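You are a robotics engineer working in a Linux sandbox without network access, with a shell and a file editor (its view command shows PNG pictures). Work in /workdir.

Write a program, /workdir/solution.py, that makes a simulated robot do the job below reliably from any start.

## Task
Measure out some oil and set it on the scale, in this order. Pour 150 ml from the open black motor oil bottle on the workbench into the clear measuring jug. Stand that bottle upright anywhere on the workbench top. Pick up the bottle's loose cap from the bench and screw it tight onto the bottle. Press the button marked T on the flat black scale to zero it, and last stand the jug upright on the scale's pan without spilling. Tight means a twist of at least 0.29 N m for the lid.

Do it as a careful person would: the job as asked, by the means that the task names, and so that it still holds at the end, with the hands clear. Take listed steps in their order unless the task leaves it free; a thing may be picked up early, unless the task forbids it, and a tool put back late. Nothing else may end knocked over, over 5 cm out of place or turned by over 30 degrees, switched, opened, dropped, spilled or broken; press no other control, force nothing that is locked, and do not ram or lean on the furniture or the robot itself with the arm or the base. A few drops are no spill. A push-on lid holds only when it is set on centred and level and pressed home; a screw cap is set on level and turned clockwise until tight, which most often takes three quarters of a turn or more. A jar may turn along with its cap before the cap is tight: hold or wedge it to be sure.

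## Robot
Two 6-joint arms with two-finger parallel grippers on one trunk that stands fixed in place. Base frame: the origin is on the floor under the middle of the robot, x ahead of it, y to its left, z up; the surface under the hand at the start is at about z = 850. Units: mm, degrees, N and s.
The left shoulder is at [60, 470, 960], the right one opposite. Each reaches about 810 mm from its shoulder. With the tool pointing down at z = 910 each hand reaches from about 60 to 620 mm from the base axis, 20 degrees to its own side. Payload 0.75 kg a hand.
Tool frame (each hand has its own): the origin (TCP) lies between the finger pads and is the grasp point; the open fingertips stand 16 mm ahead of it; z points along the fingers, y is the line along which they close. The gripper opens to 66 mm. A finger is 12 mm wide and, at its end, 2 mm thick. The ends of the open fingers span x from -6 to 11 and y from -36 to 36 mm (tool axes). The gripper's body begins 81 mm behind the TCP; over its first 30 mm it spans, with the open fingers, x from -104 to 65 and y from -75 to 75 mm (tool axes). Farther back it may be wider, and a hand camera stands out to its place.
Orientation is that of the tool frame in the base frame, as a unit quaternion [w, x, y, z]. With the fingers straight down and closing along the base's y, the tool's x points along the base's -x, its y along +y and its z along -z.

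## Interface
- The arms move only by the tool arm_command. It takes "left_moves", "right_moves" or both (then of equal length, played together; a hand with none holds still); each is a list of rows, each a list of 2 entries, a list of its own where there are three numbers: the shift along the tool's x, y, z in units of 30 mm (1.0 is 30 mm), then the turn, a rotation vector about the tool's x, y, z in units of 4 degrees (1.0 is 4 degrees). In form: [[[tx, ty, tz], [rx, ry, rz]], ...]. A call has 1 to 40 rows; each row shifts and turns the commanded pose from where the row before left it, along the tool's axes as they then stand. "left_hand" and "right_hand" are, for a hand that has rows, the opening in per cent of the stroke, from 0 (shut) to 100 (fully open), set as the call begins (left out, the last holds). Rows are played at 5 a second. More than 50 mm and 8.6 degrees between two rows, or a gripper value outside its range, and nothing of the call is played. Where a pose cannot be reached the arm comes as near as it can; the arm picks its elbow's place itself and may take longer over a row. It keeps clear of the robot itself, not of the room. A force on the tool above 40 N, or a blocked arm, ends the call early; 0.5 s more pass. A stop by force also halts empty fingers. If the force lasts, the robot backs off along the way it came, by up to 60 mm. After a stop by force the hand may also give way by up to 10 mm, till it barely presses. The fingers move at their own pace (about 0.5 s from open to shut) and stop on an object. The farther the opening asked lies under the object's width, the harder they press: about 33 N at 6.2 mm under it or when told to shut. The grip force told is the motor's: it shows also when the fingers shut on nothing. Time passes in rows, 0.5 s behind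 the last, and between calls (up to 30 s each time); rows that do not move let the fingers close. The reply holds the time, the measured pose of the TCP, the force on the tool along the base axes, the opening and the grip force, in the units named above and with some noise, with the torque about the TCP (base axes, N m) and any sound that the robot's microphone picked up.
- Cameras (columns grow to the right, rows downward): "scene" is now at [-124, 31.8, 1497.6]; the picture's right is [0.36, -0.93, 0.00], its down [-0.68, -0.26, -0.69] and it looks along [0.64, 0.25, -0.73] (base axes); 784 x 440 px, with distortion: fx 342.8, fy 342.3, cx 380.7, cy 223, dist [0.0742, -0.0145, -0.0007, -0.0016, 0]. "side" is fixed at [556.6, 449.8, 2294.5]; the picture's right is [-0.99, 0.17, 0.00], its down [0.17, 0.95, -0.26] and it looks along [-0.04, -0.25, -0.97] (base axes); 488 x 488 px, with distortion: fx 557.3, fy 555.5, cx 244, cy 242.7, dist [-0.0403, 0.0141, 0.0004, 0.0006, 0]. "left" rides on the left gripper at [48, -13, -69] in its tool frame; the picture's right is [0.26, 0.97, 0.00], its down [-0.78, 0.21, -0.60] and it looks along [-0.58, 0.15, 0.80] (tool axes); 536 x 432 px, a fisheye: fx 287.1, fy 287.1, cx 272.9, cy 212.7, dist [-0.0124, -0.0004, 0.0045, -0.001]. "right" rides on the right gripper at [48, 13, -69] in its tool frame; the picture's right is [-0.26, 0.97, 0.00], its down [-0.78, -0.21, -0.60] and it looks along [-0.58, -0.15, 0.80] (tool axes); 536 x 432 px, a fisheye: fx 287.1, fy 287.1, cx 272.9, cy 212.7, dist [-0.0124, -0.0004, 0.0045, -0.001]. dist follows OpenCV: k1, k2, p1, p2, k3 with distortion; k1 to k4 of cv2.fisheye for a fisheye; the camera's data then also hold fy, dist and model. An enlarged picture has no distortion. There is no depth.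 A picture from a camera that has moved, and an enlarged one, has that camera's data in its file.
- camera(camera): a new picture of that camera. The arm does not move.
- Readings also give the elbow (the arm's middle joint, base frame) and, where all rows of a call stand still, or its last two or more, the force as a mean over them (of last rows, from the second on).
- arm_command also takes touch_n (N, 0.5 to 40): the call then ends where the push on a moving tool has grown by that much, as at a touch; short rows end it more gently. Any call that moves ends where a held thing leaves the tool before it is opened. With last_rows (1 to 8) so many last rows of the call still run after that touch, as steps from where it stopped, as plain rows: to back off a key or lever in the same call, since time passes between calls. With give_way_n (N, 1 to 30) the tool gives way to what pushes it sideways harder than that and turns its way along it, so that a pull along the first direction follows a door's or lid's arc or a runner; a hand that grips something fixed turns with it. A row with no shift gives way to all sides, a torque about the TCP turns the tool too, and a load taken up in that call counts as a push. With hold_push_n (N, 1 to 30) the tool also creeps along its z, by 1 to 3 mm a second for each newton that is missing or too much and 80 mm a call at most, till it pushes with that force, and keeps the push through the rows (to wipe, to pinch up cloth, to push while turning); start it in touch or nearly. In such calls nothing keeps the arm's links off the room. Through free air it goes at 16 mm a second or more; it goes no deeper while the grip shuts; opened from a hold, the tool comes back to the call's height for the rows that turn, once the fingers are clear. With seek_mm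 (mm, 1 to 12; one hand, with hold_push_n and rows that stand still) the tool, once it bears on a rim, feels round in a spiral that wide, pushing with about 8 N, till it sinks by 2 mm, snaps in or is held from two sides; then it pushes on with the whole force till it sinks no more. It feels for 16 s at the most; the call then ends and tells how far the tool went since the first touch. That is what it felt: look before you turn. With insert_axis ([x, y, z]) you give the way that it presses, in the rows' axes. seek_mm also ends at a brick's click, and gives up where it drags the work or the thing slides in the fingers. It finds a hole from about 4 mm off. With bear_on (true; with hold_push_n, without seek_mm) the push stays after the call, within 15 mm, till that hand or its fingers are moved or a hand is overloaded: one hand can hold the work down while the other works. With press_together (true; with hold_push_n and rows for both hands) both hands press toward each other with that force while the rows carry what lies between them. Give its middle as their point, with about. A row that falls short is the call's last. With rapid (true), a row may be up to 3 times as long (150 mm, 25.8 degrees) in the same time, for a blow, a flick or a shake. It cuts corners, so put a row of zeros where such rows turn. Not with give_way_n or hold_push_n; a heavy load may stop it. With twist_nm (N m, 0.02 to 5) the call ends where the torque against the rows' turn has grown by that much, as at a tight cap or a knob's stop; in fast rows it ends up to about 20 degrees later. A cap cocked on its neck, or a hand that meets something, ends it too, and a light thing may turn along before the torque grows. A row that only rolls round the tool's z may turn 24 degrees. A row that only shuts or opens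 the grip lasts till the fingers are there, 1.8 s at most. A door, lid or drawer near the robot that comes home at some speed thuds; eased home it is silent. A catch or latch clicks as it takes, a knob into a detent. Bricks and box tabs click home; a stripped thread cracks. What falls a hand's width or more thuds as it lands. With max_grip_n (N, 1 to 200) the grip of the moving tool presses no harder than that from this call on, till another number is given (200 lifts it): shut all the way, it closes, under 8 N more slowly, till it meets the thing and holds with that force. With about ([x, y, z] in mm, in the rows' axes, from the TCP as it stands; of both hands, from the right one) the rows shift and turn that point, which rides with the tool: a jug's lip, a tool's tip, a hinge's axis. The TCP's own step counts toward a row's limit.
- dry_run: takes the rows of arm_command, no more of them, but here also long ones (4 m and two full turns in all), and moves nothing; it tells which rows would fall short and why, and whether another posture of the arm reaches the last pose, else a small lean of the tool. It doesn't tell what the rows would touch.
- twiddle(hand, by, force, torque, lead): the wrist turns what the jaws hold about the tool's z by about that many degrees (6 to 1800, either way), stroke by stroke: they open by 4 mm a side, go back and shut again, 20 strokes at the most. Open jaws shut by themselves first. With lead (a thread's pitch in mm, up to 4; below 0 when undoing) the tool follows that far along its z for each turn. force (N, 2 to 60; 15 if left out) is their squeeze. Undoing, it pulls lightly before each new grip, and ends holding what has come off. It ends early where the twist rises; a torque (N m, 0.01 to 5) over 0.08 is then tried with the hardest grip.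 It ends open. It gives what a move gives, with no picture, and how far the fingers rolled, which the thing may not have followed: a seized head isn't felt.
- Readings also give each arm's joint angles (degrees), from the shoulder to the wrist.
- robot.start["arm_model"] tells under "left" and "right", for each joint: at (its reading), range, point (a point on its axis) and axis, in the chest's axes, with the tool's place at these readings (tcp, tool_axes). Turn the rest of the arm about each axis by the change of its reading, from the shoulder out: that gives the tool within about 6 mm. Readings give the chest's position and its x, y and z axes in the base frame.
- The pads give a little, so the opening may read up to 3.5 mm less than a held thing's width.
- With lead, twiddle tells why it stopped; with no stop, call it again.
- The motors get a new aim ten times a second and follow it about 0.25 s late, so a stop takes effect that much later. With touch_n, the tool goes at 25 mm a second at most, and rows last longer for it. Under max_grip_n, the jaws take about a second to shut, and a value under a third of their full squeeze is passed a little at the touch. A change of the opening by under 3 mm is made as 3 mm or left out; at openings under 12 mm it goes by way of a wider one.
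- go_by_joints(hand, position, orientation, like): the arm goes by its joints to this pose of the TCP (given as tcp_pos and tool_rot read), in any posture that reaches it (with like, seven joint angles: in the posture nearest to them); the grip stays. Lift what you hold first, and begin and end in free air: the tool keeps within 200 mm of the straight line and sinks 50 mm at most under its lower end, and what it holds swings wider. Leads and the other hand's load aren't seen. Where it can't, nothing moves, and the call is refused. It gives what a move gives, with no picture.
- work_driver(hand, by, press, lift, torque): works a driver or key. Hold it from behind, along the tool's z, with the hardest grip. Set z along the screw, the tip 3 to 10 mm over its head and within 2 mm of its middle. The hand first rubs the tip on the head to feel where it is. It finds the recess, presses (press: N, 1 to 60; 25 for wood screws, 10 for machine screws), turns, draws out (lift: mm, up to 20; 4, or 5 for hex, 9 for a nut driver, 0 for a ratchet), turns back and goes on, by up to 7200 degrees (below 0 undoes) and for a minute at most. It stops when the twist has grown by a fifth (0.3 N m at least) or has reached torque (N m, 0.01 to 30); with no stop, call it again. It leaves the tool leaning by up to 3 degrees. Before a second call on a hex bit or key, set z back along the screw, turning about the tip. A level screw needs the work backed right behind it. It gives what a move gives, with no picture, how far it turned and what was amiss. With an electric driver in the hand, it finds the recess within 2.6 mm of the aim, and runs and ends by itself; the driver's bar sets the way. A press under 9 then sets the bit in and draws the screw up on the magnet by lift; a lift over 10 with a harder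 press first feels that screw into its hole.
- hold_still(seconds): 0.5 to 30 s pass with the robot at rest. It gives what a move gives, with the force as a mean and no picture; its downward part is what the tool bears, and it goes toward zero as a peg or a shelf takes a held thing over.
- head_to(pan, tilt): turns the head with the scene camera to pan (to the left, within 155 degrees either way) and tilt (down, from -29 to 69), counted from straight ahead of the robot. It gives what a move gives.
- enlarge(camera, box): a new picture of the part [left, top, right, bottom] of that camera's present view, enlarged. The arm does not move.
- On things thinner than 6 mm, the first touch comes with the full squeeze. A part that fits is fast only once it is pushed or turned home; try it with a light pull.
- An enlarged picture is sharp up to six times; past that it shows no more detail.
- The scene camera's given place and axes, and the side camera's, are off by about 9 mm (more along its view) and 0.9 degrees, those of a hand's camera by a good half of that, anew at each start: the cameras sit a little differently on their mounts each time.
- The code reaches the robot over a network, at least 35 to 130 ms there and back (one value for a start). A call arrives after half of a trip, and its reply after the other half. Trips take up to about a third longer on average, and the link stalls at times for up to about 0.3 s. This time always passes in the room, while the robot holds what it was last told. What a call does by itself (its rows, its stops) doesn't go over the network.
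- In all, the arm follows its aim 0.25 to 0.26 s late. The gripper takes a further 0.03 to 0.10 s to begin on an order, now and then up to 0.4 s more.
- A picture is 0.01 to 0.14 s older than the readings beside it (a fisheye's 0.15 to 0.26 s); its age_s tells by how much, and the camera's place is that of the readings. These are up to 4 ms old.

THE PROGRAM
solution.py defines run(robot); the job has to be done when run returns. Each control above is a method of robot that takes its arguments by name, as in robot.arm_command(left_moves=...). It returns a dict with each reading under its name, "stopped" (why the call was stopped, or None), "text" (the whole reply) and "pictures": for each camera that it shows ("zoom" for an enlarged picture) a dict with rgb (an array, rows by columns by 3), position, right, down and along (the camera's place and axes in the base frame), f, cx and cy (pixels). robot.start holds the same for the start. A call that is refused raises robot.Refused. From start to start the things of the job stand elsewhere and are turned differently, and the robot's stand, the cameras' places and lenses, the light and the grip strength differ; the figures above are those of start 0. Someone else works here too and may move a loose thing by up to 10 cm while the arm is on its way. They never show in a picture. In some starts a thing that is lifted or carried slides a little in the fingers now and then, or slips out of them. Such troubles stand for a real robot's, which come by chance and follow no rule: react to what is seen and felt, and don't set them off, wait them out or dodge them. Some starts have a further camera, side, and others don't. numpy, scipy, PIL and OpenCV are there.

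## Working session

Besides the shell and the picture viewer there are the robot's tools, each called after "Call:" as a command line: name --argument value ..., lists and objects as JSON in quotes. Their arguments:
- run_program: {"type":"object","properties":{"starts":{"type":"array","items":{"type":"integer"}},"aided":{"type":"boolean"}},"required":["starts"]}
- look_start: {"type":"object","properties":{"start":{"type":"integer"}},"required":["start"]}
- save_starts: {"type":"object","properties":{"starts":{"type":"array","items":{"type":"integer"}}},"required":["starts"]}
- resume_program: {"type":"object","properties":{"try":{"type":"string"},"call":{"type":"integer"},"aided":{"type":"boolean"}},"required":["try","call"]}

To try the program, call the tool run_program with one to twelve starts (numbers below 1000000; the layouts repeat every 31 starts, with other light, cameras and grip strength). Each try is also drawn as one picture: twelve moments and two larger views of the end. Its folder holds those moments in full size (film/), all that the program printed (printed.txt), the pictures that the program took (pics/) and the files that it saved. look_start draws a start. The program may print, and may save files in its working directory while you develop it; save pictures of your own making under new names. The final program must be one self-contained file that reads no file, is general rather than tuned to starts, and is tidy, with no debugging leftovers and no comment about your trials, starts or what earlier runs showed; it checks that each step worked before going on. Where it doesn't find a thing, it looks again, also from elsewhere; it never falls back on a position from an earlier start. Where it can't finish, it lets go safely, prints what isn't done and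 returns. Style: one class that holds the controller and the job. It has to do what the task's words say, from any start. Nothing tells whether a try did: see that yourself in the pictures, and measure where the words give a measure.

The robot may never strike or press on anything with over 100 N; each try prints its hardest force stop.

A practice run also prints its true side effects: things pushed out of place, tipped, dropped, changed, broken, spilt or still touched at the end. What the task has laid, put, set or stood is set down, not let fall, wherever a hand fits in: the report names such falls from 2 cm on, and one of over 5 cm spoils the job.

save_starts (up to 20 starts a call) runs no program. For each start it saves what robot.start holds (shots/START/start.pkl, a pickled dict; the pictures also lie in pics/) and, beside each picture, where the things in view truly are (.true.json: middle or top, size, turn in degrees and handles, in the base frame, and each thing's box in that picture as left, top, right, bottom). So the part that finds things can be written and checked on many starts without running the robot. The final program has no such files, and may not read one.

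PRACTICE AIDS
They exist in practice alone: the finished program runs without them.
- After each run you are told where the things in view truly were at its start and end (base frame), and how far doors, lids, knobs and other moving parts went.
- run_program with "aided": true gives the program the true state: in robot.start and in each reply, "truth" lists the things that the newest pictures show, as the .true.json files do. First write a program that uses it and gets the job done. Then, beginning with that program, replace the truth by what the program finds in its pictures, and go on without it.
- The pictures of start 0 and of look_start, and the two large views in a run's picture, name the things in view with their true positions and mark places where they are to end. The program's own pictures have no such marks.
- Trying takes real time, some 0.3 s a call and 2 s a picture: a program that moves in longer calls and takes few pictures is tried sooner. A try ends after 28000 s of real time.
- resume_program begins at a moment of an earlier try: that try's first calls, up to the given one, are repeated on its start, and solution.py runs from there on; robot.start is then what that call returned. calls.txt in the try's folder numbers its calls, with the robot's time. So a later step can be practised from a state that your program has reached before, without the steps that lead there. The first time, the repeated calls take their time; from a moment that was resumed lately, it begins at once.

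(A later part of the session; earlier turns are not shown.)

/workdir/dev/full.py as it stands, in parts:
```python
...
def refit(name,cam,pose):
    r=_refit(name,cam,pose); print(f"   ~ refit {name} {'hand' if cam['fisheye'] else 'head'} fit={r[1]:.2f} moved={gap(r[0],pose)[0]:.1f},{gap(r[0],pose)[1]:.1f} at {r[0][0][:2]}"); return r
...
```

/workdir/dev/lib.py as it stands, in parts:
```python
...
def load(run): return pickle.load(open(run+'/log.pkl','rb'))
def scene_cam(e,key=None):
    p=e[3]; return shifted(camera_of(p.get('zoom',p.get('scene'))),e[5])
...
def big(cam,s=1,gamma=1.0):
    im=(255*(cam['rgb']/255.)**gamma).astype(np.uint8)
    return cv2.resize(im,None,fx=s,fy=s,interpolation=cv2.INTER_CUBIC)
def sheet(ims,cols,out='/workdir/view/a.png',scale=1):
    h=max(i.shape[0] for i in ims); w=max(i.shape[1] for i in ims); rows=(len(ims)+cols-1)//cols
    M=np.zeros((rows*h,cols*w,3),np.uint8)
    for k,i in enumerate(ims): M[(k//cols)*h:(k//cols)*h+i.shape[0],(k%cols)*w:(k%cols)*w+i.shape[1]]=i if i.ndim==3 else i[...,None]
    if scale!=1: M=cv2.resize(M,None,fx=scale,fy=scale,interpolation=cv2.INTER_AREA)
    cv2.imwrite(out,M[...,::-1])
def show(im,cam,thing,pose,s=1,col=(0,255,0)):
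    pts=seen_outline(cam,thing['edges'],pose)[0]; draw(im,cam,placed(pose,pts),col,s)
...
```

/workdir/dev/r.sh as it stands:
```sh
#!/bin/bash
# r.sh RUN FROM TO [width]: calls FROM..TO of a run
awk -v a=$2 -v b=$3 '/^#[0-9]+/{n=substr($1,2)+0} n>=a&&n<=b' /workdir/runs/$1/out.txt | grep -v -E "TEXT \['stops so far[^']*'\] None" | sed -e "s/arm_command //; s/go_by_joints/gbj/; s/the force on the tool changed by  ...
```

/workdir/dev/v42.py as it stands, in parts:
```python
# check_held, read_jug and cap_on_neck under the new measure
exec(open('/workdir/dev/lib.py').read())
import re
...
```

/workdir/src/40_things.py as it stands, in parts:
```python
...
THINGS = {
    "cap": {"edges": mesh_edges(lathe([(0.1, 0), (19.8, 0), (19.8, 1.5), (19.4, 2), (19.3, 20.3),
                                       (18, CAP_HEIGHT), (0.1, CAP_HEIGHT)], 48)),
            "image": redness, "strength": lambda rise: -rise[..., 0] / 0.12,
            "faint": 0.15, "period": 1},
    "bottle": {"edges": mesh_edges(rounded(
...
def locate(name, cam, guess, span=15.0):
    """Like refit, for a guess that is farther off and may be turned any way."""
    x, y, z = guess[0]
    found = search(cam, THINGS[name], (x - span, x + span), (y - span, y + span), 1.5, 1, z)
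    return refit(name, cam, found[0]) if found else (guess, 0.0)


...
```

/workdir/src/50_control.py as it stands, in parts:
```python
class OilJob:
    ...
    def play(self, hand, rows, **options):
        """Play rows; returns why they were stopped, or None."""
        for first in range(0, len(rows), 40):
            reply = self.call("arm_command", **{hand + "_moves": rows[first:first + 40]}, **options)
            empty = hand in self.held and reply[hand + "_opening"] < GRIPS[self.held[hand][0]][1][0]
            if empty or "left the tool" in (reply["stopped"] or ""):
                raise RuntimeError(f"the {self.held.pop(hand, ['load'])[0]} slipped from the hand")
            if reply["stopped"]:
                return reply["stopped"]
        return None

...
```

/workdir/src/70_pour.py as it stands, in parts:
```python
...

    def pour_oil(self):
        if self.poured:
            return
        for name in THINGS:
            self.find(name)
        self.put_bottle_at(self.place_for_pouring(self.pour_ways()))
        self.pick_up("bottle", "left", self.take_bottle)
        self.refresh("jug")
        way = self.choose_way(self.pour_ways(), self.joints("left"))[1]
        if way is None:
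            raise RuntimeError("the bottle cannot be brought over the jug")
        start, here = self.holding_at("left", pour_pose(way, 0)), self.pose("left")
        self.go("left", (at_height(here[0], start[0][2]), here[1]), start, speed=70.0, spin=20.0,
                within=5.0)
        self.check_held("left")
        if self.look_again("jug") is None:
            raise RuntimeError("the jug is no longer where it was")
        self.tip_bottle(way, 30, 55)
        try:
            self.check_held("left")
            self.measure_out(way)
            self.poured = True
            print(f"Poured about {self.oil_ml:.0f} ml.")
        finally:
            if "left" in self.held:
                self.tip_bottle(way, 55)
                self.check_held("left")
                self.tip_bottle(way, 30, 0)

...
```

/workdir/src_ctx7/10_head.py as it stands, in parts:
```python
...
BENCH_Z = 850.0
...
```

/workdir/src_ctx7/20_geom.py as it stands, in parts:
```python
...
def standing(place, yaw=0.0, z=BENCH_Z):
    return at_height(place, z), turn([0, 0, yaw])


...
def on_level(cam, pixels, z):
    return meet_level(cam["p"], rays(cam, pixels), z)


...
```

```bash
cd /workdir; grep -n -E "refit|~ part|> find|> look|Mishap|=== |> cap_on" runs/035_start171/out.txt | sed -n '5,23p' | cut -c1-130; cat > dev/v43.py <<'E'
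exec(open('/workdir/dev/lib.py').read())
ims=[]
def add(cam,name,pose,t):
    im=big(cam,1,0.7); q=im.copy(); show(q,cam,THINGS[name],pose); im=cv2.addWeighted(im,0.3,q,0.7,0); cv2.putText(im,t,(5,20),0,0.7,(255,255,0),2); ims.append(im)
L=load('/workdir/runs/035_start171'); Z=[e for e in L if e[1]=='pour_oil' and 'zoom' in e[3]]
for e in Z[4:8]:
    cam=scene_cam(e); h,w=cam['rgb'].shape[:2]; c=on_level(cam,[w/2,h/2],BENCH_Z+110); p,f=locate('bottle',cam,standing(c),25.); add(cam,'bottle',p,f"{e[0]} {p[0]} {f:.2f}")
L=load('/workdir/runs/035_start170'); T=open('/workdir/runs/035_start170/out.txt').read().split('\n')
import re
n=int(re.findall(r'#(\d+)',''.join(T[:318]))[-1]); e=[e for e in L if e[0]>n][0]; cam=scene_cam(e)
add(cam,'bottle',standing([353,171.2],51.7),'170 found'); p,f=refit('bottle',cam,standing([339,167],51)); add(cam,'bottle',p,f"{p[0]} {f:.2f}")
sheet(ims,3,scale=0.75)
E
python3 dev/v43.py; sed -n 303,320p runs/035_start170/out.txt | sed -e "s/arm_command //; s/  */ /g; s/'//g" | cut -c1-170
```

```text
28:   ~ refit cap head fit=1.76 moved=0.5,0.0 at [295.6 321.5]
29:   ~ refit cap head fit=0.54 moved=0.5,0.0 at [314.6 646.9]
30:   ~ refit cap head fit=0.11 moved=4.7,0.0 at [361.1 682.3]
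31:   ~ refit cap head fit=0.38 moved=0.4,0.0 at [ 434.3 -100.4]
32:   > find cap [295.6 321.5 850. ] 0.0
33:   ~ refit bottle head fit=0.94 moved=1.2,0.6 at [403.1 492.4]
34:   ~ refit bottle head fit=0.60 moved=1.7,0.0 at [270.3 665.3]
35:   ~ refit bottle head fit=0.56 moved=4.1,0.2 at [418.5 505.2]
36:   ~ refit bottle head fit=0.31 moved=2.9,0.3 at [274.1 -13.9]
37:   ~ refit bottle head fit=0.94 moved=1.3,0.6 at [403.2 492.5]
38:   ~ refit bottle head fit=0.62 moved=0.6,0.3 at [268.9 651.9]
39:   ~ refit bottle head fit=0.57 moved=4.4,0.3 at [418.2 505. ]
40:   ~ refit bottle head fit=0.31 moved=2.8,0.3 at [274.1 -13.9]
43:   ~ refit bottle hand fit=1.00 moved=4.9,1.3 at [283. 358.]
44:   ~ refit bottle hand fit=0.90 moved=7.5,0.6 at [329.2 405.3]
45:   ~ refit bottle hand fit=1.58 moved=3.2,0.9 at [334.3 457.2]
46:   ~ refit bottle hand fit=0.43 moved=1.2,0.7 at [254.3 236.7]
47:   > find bottle [334.3 457.2 850. ] 21.9
48:   ~ refit jug head fit=1.82 moved=0.3,0.6 at [330.3 153.3]
#312 t=363.3 l n=1 p=[ 470.8 352.4 1092.8] q=[ 16.7 14.8 63.6 -2.5 102.2 -2.3] F=[2.2, -1.2, -9.5] M=[0.16, 0.31, -0.02] o=37.8 g=32.7
 ~ part [4, 1.5, 4] n=6 [ 470.2 352.1 1091.8] 1.73
 > check_held bottle at [471.4 352.2 874.9] tilt 0.5 tcp-in-thing [ -0.6 1.5 217.9] slid 1 o=37.8
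#314 t=368.8 l n=23 p=[ 344.2 173.6 1098.3] q=[ 47.2 10.3 69. -2.6 100. 112.8] F=[-11.5, 14.2, -13.8] M=[0.05, 0.06, -0.02] o=37.8 g=33.0
 ~ part [4, 1.5, 4] n=6 [ 345.8 174.4 1087.4] 1.83
 > check_held bottle at [355.7 174.2 869.7] tilt 2.2 tcp-in-thing [ -1.9 1.9 228.9] slid 11 o=37.8
#316 t=370.4 l n=3 p=[ 345.8 169.2 1086.6] q=[ 46.7 11.8 69.2 -1.2 99.6 113.2] F=[-1.2, 1.6, 0.3] M=[0.12, -0.09, 0.0] o=37.8 g=33.2
#317 t=372.0 l n=5 p=[ 347.1 170.5 1073.5] q=[ 46.4 11.5 72.1 -0.9 97.2 113.3] F=[14.7, -16.1, 4.8] M=[0.33, 0.16, -0.02] o=37.8 g=32.8
#318 t=373.0 l n=2 p=[ 345.2 171.6 1070.9] q=[ 46.3 11.1 73.2 -0.7 96.5 113.3] F=[15.5, -16.8, 5.1] M=[0.29, 0.14, 0.04] o=37.8 g=32.5
#319 t=374.0 l n=2 p=[ 345.5 171.6 1068.2] q=[ 46.3 10.7 74.3 -0.7 95.3 113. ] F=[14.1, -15.2, 5.8] M=[0.25, 0.3, 0.01] o=37.8 g=32.6
#320 t=375.2 l n=3 p=[ 345.2 171.4 1068.2] q=[ 46.4 10.7 74.4 -0.8 95.3 112.8] F=[4.1, -3.1, -1.1] M=[0.13, -0.04, 0.07] o=37.8 g=32.9
#321 t=376.7 l n=4 {left_hand: 100.0} p=[ 345.1 171.3 1068.3] q=[ 46.4 10.6 74.4 -0.8 95.3 112.8] F=[3.4, -2.1, 0.1] M=[0.1, -0.02, -0.05] o=65.8 g=0.0
#322 t=378.1 l n=4 p=[ 344.4 171.4 1097.4] q=[ 46.4 11.1 68.1 -0.8 100.8 112.8] F=[-12.5, 13.5, -10.9] M=[-0.18, -0.35, 0.04] o=65.8 g=0.0
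#323 t=379.3 l n=3 p=[ 344.4 171.3 1143.7] q=[ 46.5 14.5 54. -0.8 111.6 113.2] F=[-12.2, 14.2, -14.8] M=[-0.26, -0.11, -0.08] o=65.8 g=0.1
#324 t=381.7 go_by_joints l n=0 p=[ 279.9 622.5 1193.7] q=[-34.3 -10.6 74.7 -2.7 117.4 -3.2] F=[11.5, 5.7, 11.2] M=[0.08, -0.31, -0.05] o=65.8 g=0.2
 ~ refit bottle head fit=1.16 moved=3.8,0.9 at [353. 171.2]
 > find bottle [353. 171.2 850. ] 51.7
 > put_bottle_at (DONE, {mot: ([338.0, 171.0, 961.0], 51.0, 0), mea: ([464.0, 74.0, 922.0], -23.0, 0), lid: ([338.0, 171.0, 1067.0], -4.0, 0)})
```

View /workdir/view/a.png

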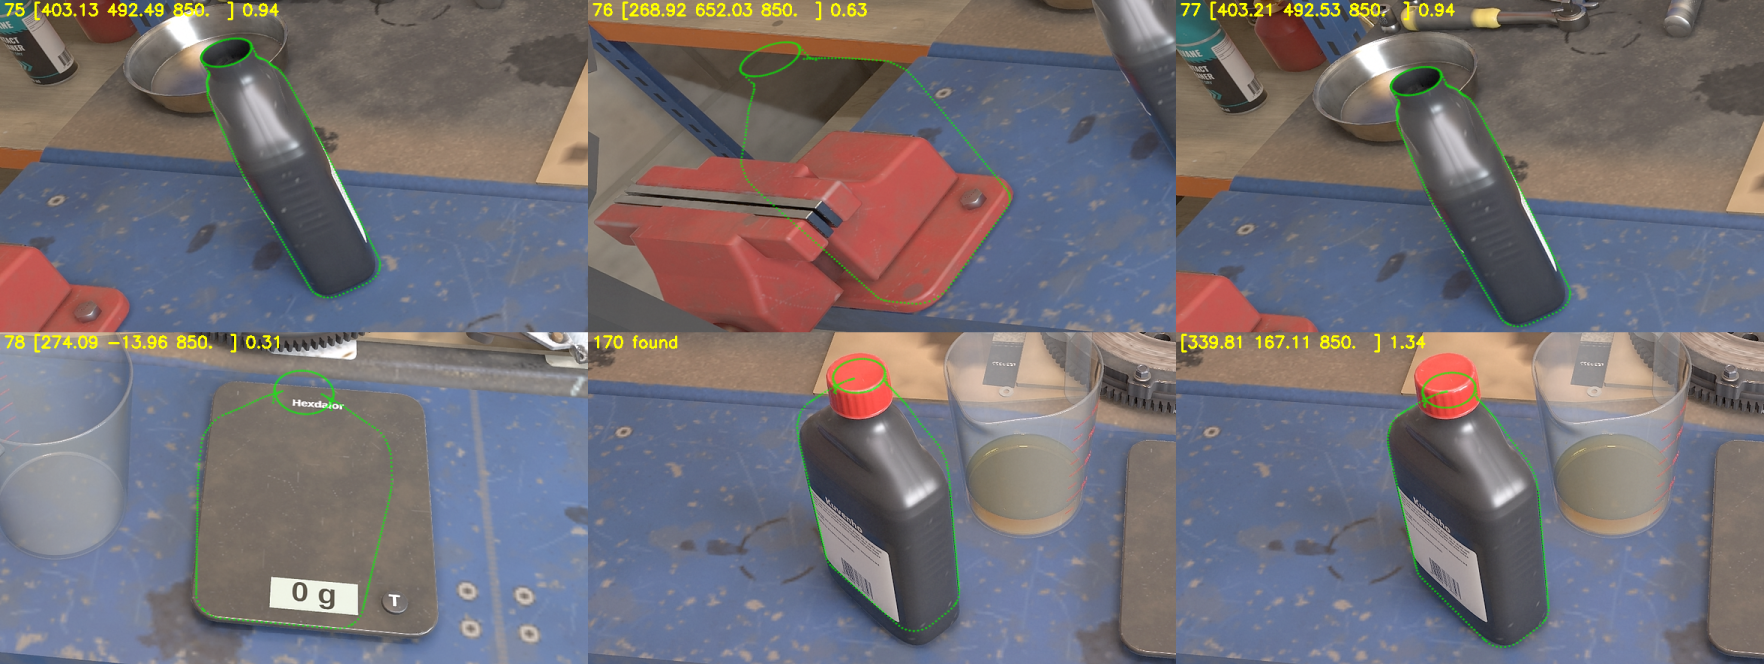

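```bash
cd /workdir; dev/r.sh 035_start177 392 408 175; echo; dev/r.sh 035_start180 339 344 175; echo; dev/r.sh 035_start182 445 452 175
```

```text
#393 t=477.2 r n=2 p=[ 497.3 40.7 1015.5] q=[ 52. 40.5 46.5 -10.5 50.6 21.3] F=[5.4, 5.8, 7.7] M=[-0.3, 0.33, -0.05] o=37.9 g=0.1
#394 t=477.9 r n=1 p=[ 496.1 41.8 1014.5] q=[ 52.1 40.7 46.1 -10.5 51. 21.3] F=[-18.5, -25.5, -8.1] M=[0.32, -0.19, 0.1] o=37.9 g=0.0
#395 t=478.9 r n=2 p=[ 496. 40.7 1000.9] q=[ 52.2 40.5 49.1 -11.2 48.6 21.9] F=[21.0, 27.4, 5.5] M=[-0.28, 0.32, -0.06] o=37.9 g=0.1
#396 t=479.9 r n=2 p=[496. 42.4 994.6] q=[ 52.2 40.2 51.2 -11.3 45.9 22.4] F=[15.8, 21.7, 3.6] M=[-0.34, 0.27, -0.04] o=37.9 g=0.1
#397 t=480.6 r n=1 p=[495.2 40.4 989.9] q=[ 52.2 40.2 51.8 -11.5 46. 22.7] F=[-5.1, -6.6, 1.1] M=[0.29, -0.11, 0.07] o=37.9 g=0.1
#398 t=481.6 r n=2 p=[497.1 41.9 980.9] q=[ 52.1 41. 52.1 -11.6 45. 23. ] F=[2.8, 4.5, 6.8] M=[-0.27, 0.33, -0.08] o=37.9 g=0.2
#399 t=482.4 r n=1 p=[496.7 41.4 974.9] q=[ 52.1 40.8 53.6 -11.8 43.6 23.1] F=[19.9, 26.3, 3.4] M=[-0.33, 0.35, -0.04] o=37.9 g=0.1
#400 t=484.4 r n=6 {right_hand: 0.0} p=[496.8 40.5 976. ] q=[ 52. 40.6 53.9 -11.8 43.4 22.9] F=[17.1, 24.3, 2.2] M=[-0.37, 0.23, -0.12] o=7.3 g=32.7
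#401 t=485.7 r n=4 p=[ 497.4 38.7 1001.4] q=[ 51.9 40.4 49.2 -11.2 48.7 21.6] F=[-4.5, -6.3, -11.7] M=[0.16, -0.38, 0.03] o=5.5 g=32.8
 ~ part [4, 1.5, 4] n=6 [ 498.6 39. 1002.5] 1.18
 ~ part [4, 1.5, 4] n=42 [ 498.6 39. 1002.5] 1.18
 > check_held jug at [470.9 81.3 874.2] tilt 5.2 tcp-in-thing [ -7.2 -55.1 124.9] slid 2 o=5.5
#403 t=489.2 r n=16 p=[ 491.4 22.9 1004.7] q=[50.5 40.1 46.6 -6. 56.6 18.1] F=[-19.2, -24.0, -11.7] M=[0.12, -0.34, -0.02] o=5.5 g=33.1
#403 TEXT [stopped in row 5 (right hand): the force on the tool passed its limit at 40 N (the readings are from after the stop); the commanded pose is now the measured one] st
Mishap: the right arm was stopped on its way: stopped in row 5 (right hand): the force on the tool passed its limit at 40 N (the readings are from after the stop); the command
#404 t=490.4 l n=3 p=[ 274.9 620.2 1195.4] q=[-35. -10.9 75.1 -1.2 117.1 -0.1] F=[-3.3, -3.3, -6.7] M=[0.33, -0.25, 0.06] o=66.0 g=0.1
#405 t=491.8 l n=4 {left_hand: 100.0} p=[ 274.9 620.2 1195.5] q=[-35. -10.9 75. -1.1 117.2 -0.1] F=[-1.9, -3.1, -5.7] M=[0.31, -0.25, 0.08] o=66.0 g=0.0
#406 t=492.6 gbj l n=0 p=[ 274.9 620.2 1195.5] q=[-35. -10.9 75. -1.1 117.2 -0.1] F=[1.5, 0.5, 0.5] M=[-0.03, 0.08, 0.02] o=66.0 g=0.0
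 ~ refit bottle head fit=1.49 moved=0.1,0.0 at [344. 131.2]
 ~ refit scale head fit=1.81 moved=0.0,0.0 at [395.9 -92.4]
 ~ part [4, 1.5, 4] n=6 [ 491.3 24.9 1004.4] 1.18
 ~ part [4, 1.5, 4] n=42 [ 491.3 24.9 1004.4] 1.18
 > check_held jug at [449.7 62.5 879.7] tilt 1.8 tcp-in-thing [ -7.7 -55.9 125.1] slid 1 o=5.5

#339 t=408.9 r n=1 p=[ 412. -269.6 991.7] q=[ 39. -7.4 119.8 -32.4 40.5 63.7] F=[-8.4, -8.0, 21.9] M=[-0.57, 0.13, -0.15] o=4.0 g=21.8
#340 t=409.6 r n=1 p=[ 411.8 -267.8 991.3] q=[ 39.2 -7.2 119.8 -32.4 40.1 64.4] F=[-6.5, -5.3, 26.2] M=[-0.51, 0.3, -0.28] o=4.2 g=22.4
#341 t=410.4 r n=1 p=[ 412.2 -268.2 990.8] q=[ 38.9 -7.2 119.8 -32. 39.9 63.5] F=[-7.4, -3.2, 27.6] M=[-0.57, 0.2, -0.2] o=4.2 g=21.4
#342 t=412.6 r n=7 p=[ 413.6 -267.1 986.2] q=[ 39.2 -7. 121.1 -34.7 37.8 67.2] F=[-0.3, -0.9, -0.8] M=[0.01, -0.07, 0.2] o=4.4 g=22.1
#342 TEXT [stopped in row 7 (right hand): the force on the tool passed its limit at 40 N (the readings are from after the stop); the commanded pose is now the measured one] st
 ~ part [4, 1.5, 4] n=6 [ 417.7 -268.5 981.7] 1.28
 ~ part [4, 1.5, 4] n=42 [ 417.7 -268.5 981.7] 1.28
 > check_held jug at [ 410.2 -208.7 852.9] tilt 0.9 tcp-in-thing [-36.7 45.7 133.3] slid 6 o=4.4
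#344 t=415.7 r n=2 p=[ 406.7 -270.7 992.1] q=[ 39.5 -8.3 120.7 -32.7 40.6 66.1] F=[1.4, -0.2, -12.9] M=[-0.01, -0.25, 0.2] o=4.4 g=22.3

#445 t=555.9 l n=2 p=[ 455.7 -53.1 1010.7] q=[ 55.5 35.3 56.7 -12.4 45.7 24.9] F=[-9.7, 17.6, 11.0] M=[-0.55, -0.54, -0.15] o=3.5 g=31.7
#446 t=556.7 l n=1 p=[ 455.8 -52.4 1010.8] q=[ 55.4 35.6 55.8 -12.3 46.9 24.9] F=[-10.3, 19.1, 12.6] M=[-0.74, -0.39, -0.12] o=3.5 g=32.0
#447 t=557.5 l n=1 p=[ 455.6 -53. 1010.8] q=[ 55.5 35.6 55.8 -12.3 46.8 24.8] F=[12.2, -13.2, 33.3] M=[0.36, 0.44, 0.22] o=3.5 g=31.8
#448 t=558.3 l n=1 p=[ 455.3 -54. 1010.6] q=[ 55.5 35.7 55.9 -12.3 46.5 24.8] F=[11.2, -11.6, 34.8] M=[0.42, 0.39, 0.19] o=3.5 g=31.8
#449 t=559.2 l n=1 p=[ 455.1 -54.1 1010.9] q=[ 55.6 35.6 56. -12.3 46.4 24.7] F=[1.4, -2.5, 0.9] M=[0.32, 0.34, 0.08] o=3.5 g=31.6
#449 TEXT [stopped in row 1 (left hand): the force on the tool passed its limit at 40 N (the readings are from after the stop); the commanded pose is now the measured one] sto
#450 t=561.4 l n=8 p=[ 455.2 -54.4 1010.5] q=[ 55.6 34.9 57.9 -13. 44. 25.4] F=[12.9, -18.4, 18.4] M=[0.47, 0.49, 0.11] o=3.5 g=31.8
 ~ part [4, 1.5, 4] n=6 [453.4 -55.9 998.7] 1.28
 ~ part [4, 1.5, 4] n=42 [453.4 -55.9 998.7] 1.28
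 > check_held jug at [416.7 -97.6 870.7] tilt 1.1 tcp-in-thing [ 17.8 53.8 140.3] slid 12 o=3.5
#452 t=564.4 l n=2 p=[ 452.2 -52.7 1011.1] q=[54.4 34.7 57.2 -6.2 45.6 15.5] F=[-1.0, -0.8, -4.8] M=[-0.06, -0.17, 0.06] o=3.5 g=32.2
```

```bash
cd /workdir; grep -n -B14 -A12 "Mishap: the bottle slipped" runs/035_start175/out.txt | sed -e "s/arm_command //; s/  */ /g; s/'//g" | cut -c1-165; dev/r.sh 035_start175 274 281 165
```

```text
251- > find scale [ 503.2 -287.7 850. ] -0.1
252-#266 t=313.6 l n=1 {left_hand: 100.0} p=[ 278.5 622.1 1194. ] q=[-35.1 -10.9 75. -1.1 118.2 -2.6] F=[8.7, 5.6, 6.3] M=[0.16, -0.22, -0.02] o=65.6 g=0.0
253-#267 t=315.6 go_by_joints l n=0 p=[ 466. 253.7 1138. ] q=[28.5 14. 56.9 -1.5 97. -1.8] F=[-17.4, 10.4, -13.0] M=[0.17, 0.25, -0.02] o=65.6 g=0.1
254-#268 t=316.4 l n=1 p=[ 466.4 250.5 1117.9] q=[28.9 11.7 64.6 -1.4 90. -1.7] F=[18.3, -10.1, 10.7] M=[0.08, 0.22, -0.04] o=65.6 g=0.1
255- ~ refit bottle head fit=1.27 moved=0.1,0.0 at [466.4 251.4]
256- ~ refit bottle hand fit=1.04 moved=3.9,2.4 at [462.9 253.2]
257- > look_down_at bottle [462.9 253.2 850. ] -16.3
258-#272 t=318.9 l n=2 p=[ 462.7 252.5 1100.5] q=[29. 9.9 70.4 -1.6 86. 0.9] F=[19.8, -9.1, 10.2] M=[0.12, 0.32, -0.02] o=65.6 g=0.0
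259-#273 t=319.9 l n=2 p=[ 462.8 252.9 1089. ] q=[29.2 9.6 73. -2.3 83.8 1. ] F=[19.1, -9.0, 9.9] M=[0.1, 0.35, -0.05] o=65.6 g=0.0
260-#274 t=320.9 l n=2 p=[ 461.6 253.6 1077.6] q=[29.2 9.1 75.9 -2.3 81.4 1. ] F=[17.4, -10.8, 9.1] M=[0.1, 0.28, 0.02] o=65.6 g=0.0
261-#275 t=321.9 l n=2 p=[ 463.6 253.2 1066.6] q=[28.9 8.9 78.4 -1.9 78.6 1. ] F=[14.5, -7.6, 7.2] M=[0.16, 0.28, 0.01] o=65.6 g=0.0
262-#276 t=323.9 l n=6 {left_hand: 0.0} p=[ 463.5 253.2 1066.5] q=[28.9 8.9 78.4 -1.8 78.5 1. ] F=[11.1, -6.1, 5.1] M=[0.16, 0.27, 0.01] o=37.7 g=33.4
263-#277 t=325.3 l n=4 p=[ 463. 254.8 1089.9] q=[28.7 9.7 72.7 -1.7 84.3 0.7] F=[-17.5, 8.6, -14.6] M=[-0.07, -0.28, 0.02] o=37.7 g=32.7
264-#278 t=326.1 l n=1 p=[ 464.8 252.5 1095.3] q=[28.9 9.7 71.9 -1.9 84.1 1. ] F=[0.5, 0.6, -8.2] M=[0.13, 0.32, -0.04] o=25.2 g=0.1
265:Mishap: the bottle slipped from the hand.
266-#279 t=327.0 l n=3 p=[ 464.7 251.9 1096.4] q=[29.1 9.6 71.8 -2.2 84.1 1.1] F=[-3.9, 2.5, -3.3] M=[-0.19, -0.23, -0.02] o=0.0 g=24.0
267-#279 TEXT [stopped in row 1 (left hand): the held thing left the tool; the commanded pose is now the measured one] stopped in row 1 (left hand): the held thing l
268-Mishap: the load slipped from the hand.
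269-#280 t=328.2 r n=3 p=[ 275.9 -619.7 1194.8] q=[-35. -12.2 76.4 -0.1 116.7 -0.1] F=[-5.1, 4.3, -10.9] M=[-0.25, -0.35, 0.02] o=66.0 g=0.0
270-#281 t=329.5 r n=4 {right_hand: 100.0} p=[ 275.9 -619.7 1195.1] q=[-35. -12.2 76.4 -0.1 116.8 -0.1] F=[-5.1, 2.6, -9.1] M=[-0.21, -0.3, 0.01] o=66.0 g=0.1
271-#282 t=330.4 go_by_joints r n=0 p=[ 273.9 -619.5 1195.2] q=[-35.3 -12.2 76.3 0.1 117.2 -2.9] F=[-5.2, 4.3, -11.1] M=[-0.26, -0.29, -0.06] o=66.0 g=0.1
272- ~ refit bottle head fit=1.25 moved=2.9,5.0 at [465.8 252.7]
273- > find bottle [465.8 252.7 850. ] -21.3
274- ~ part [1, 1, 8] n=3 [ 466.4 251.4 1054.5] 1.32
275- > cap_on_neck 204.4881082407053
276- > start_cap (DONE, {mot: ([465.0, 253.0, 961.0], 154.0, 0), mea: ([439.0, -72.0, 922.0], -6.0, 0), lid: ([465.0, 253.0, 1067.0], -179.0, 0)})
277- ~ refit bottle head fit=1.25 moved=0.1,0.0 at [465.7 252.7]
#274 t=320.9 l n=2 p=[ 461.6 253.6 1077.6] q=[29.2 9.1 75.9 -2.3 81.4 1. ] F=[17.4, -10.8, 9.1] M=[0.1, 0.28, 0.02] o=65.6 g=0.0
#275 t=321.9 l n=2 p=[ 463.6 253.2 1066.6] q=[28.9 8.9 78.4 -1.9 78.6 1. ] F=[14.5, -7.6, 7.2] M=[0.16, 0.28, 0.01] o=65.6 g=0.0
#276 t=323.9 l n=6 {left_hand: 0.0} p=[ 463.5 253.2 1066.5] q=[28.9 8.9 78.4 -1.8 78.5 1. ] F=[11.1, -6.1, 5.1] M=[0.16, 0.27, 0.01] o=37.7 g=33.4
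#277 t=325.3 l n=4 p=[ 463. 254.8 1089.9] q=[28.7 9.7 72.7 -1.7 84.3 0.7] F=[-17.5, 8.6, -14.6] M=[-0.07, -0.28, 0.02] o=37.7 g=32.7
#278 t=326.1 l n=1 p=[ 464.8 252.5 1095.3] q=[28.9 9.7 71.9 -1.9 84.1 1. ] F=[0.5, 0.6, -8.2] M=[0.13, 0.32, -0.04] o=25.2 g=0.1
Mishap: the bottle slipped from the hand.
#279 t=327.0 l n=3 p=[ 464.7 251.9 1096.4] q=[29.1 9.6 71.8 -2.2 84.1 1.1] F=[-3.9, 2.5, -3.3] M=[-0.19, -0.23, -0.02] o=0.0 g=24.0
#279 TEXT [stopped in row 1 (left hand): the held thing left the tool; the commanded pose is now the measured one] stopped in row 1 (left hand): the held thing left 
Mishap: the load slipped from the hand.
#280 t=328.2 r n=3 p=[ 275.9 -619.7 1194.8] q=[-35. -12.2 76.4 -0.1 116.7 -0.1] F=[-5.1, 4.3, -10.9] M=[-0.25, -0.35, 0.02] o=66.0 g=0.0
#281 t=329.5 r n=4 {right_hand: 100.0} p=[ 275.9 -619.7 1195.1] q=[-35. -12.2 76.4 -0.1 116.8 -0.1] F=[-5.1, 2.6, -9.1] M=[-0.21, -0.3, 0.01] o=66.0 g=0.1
```

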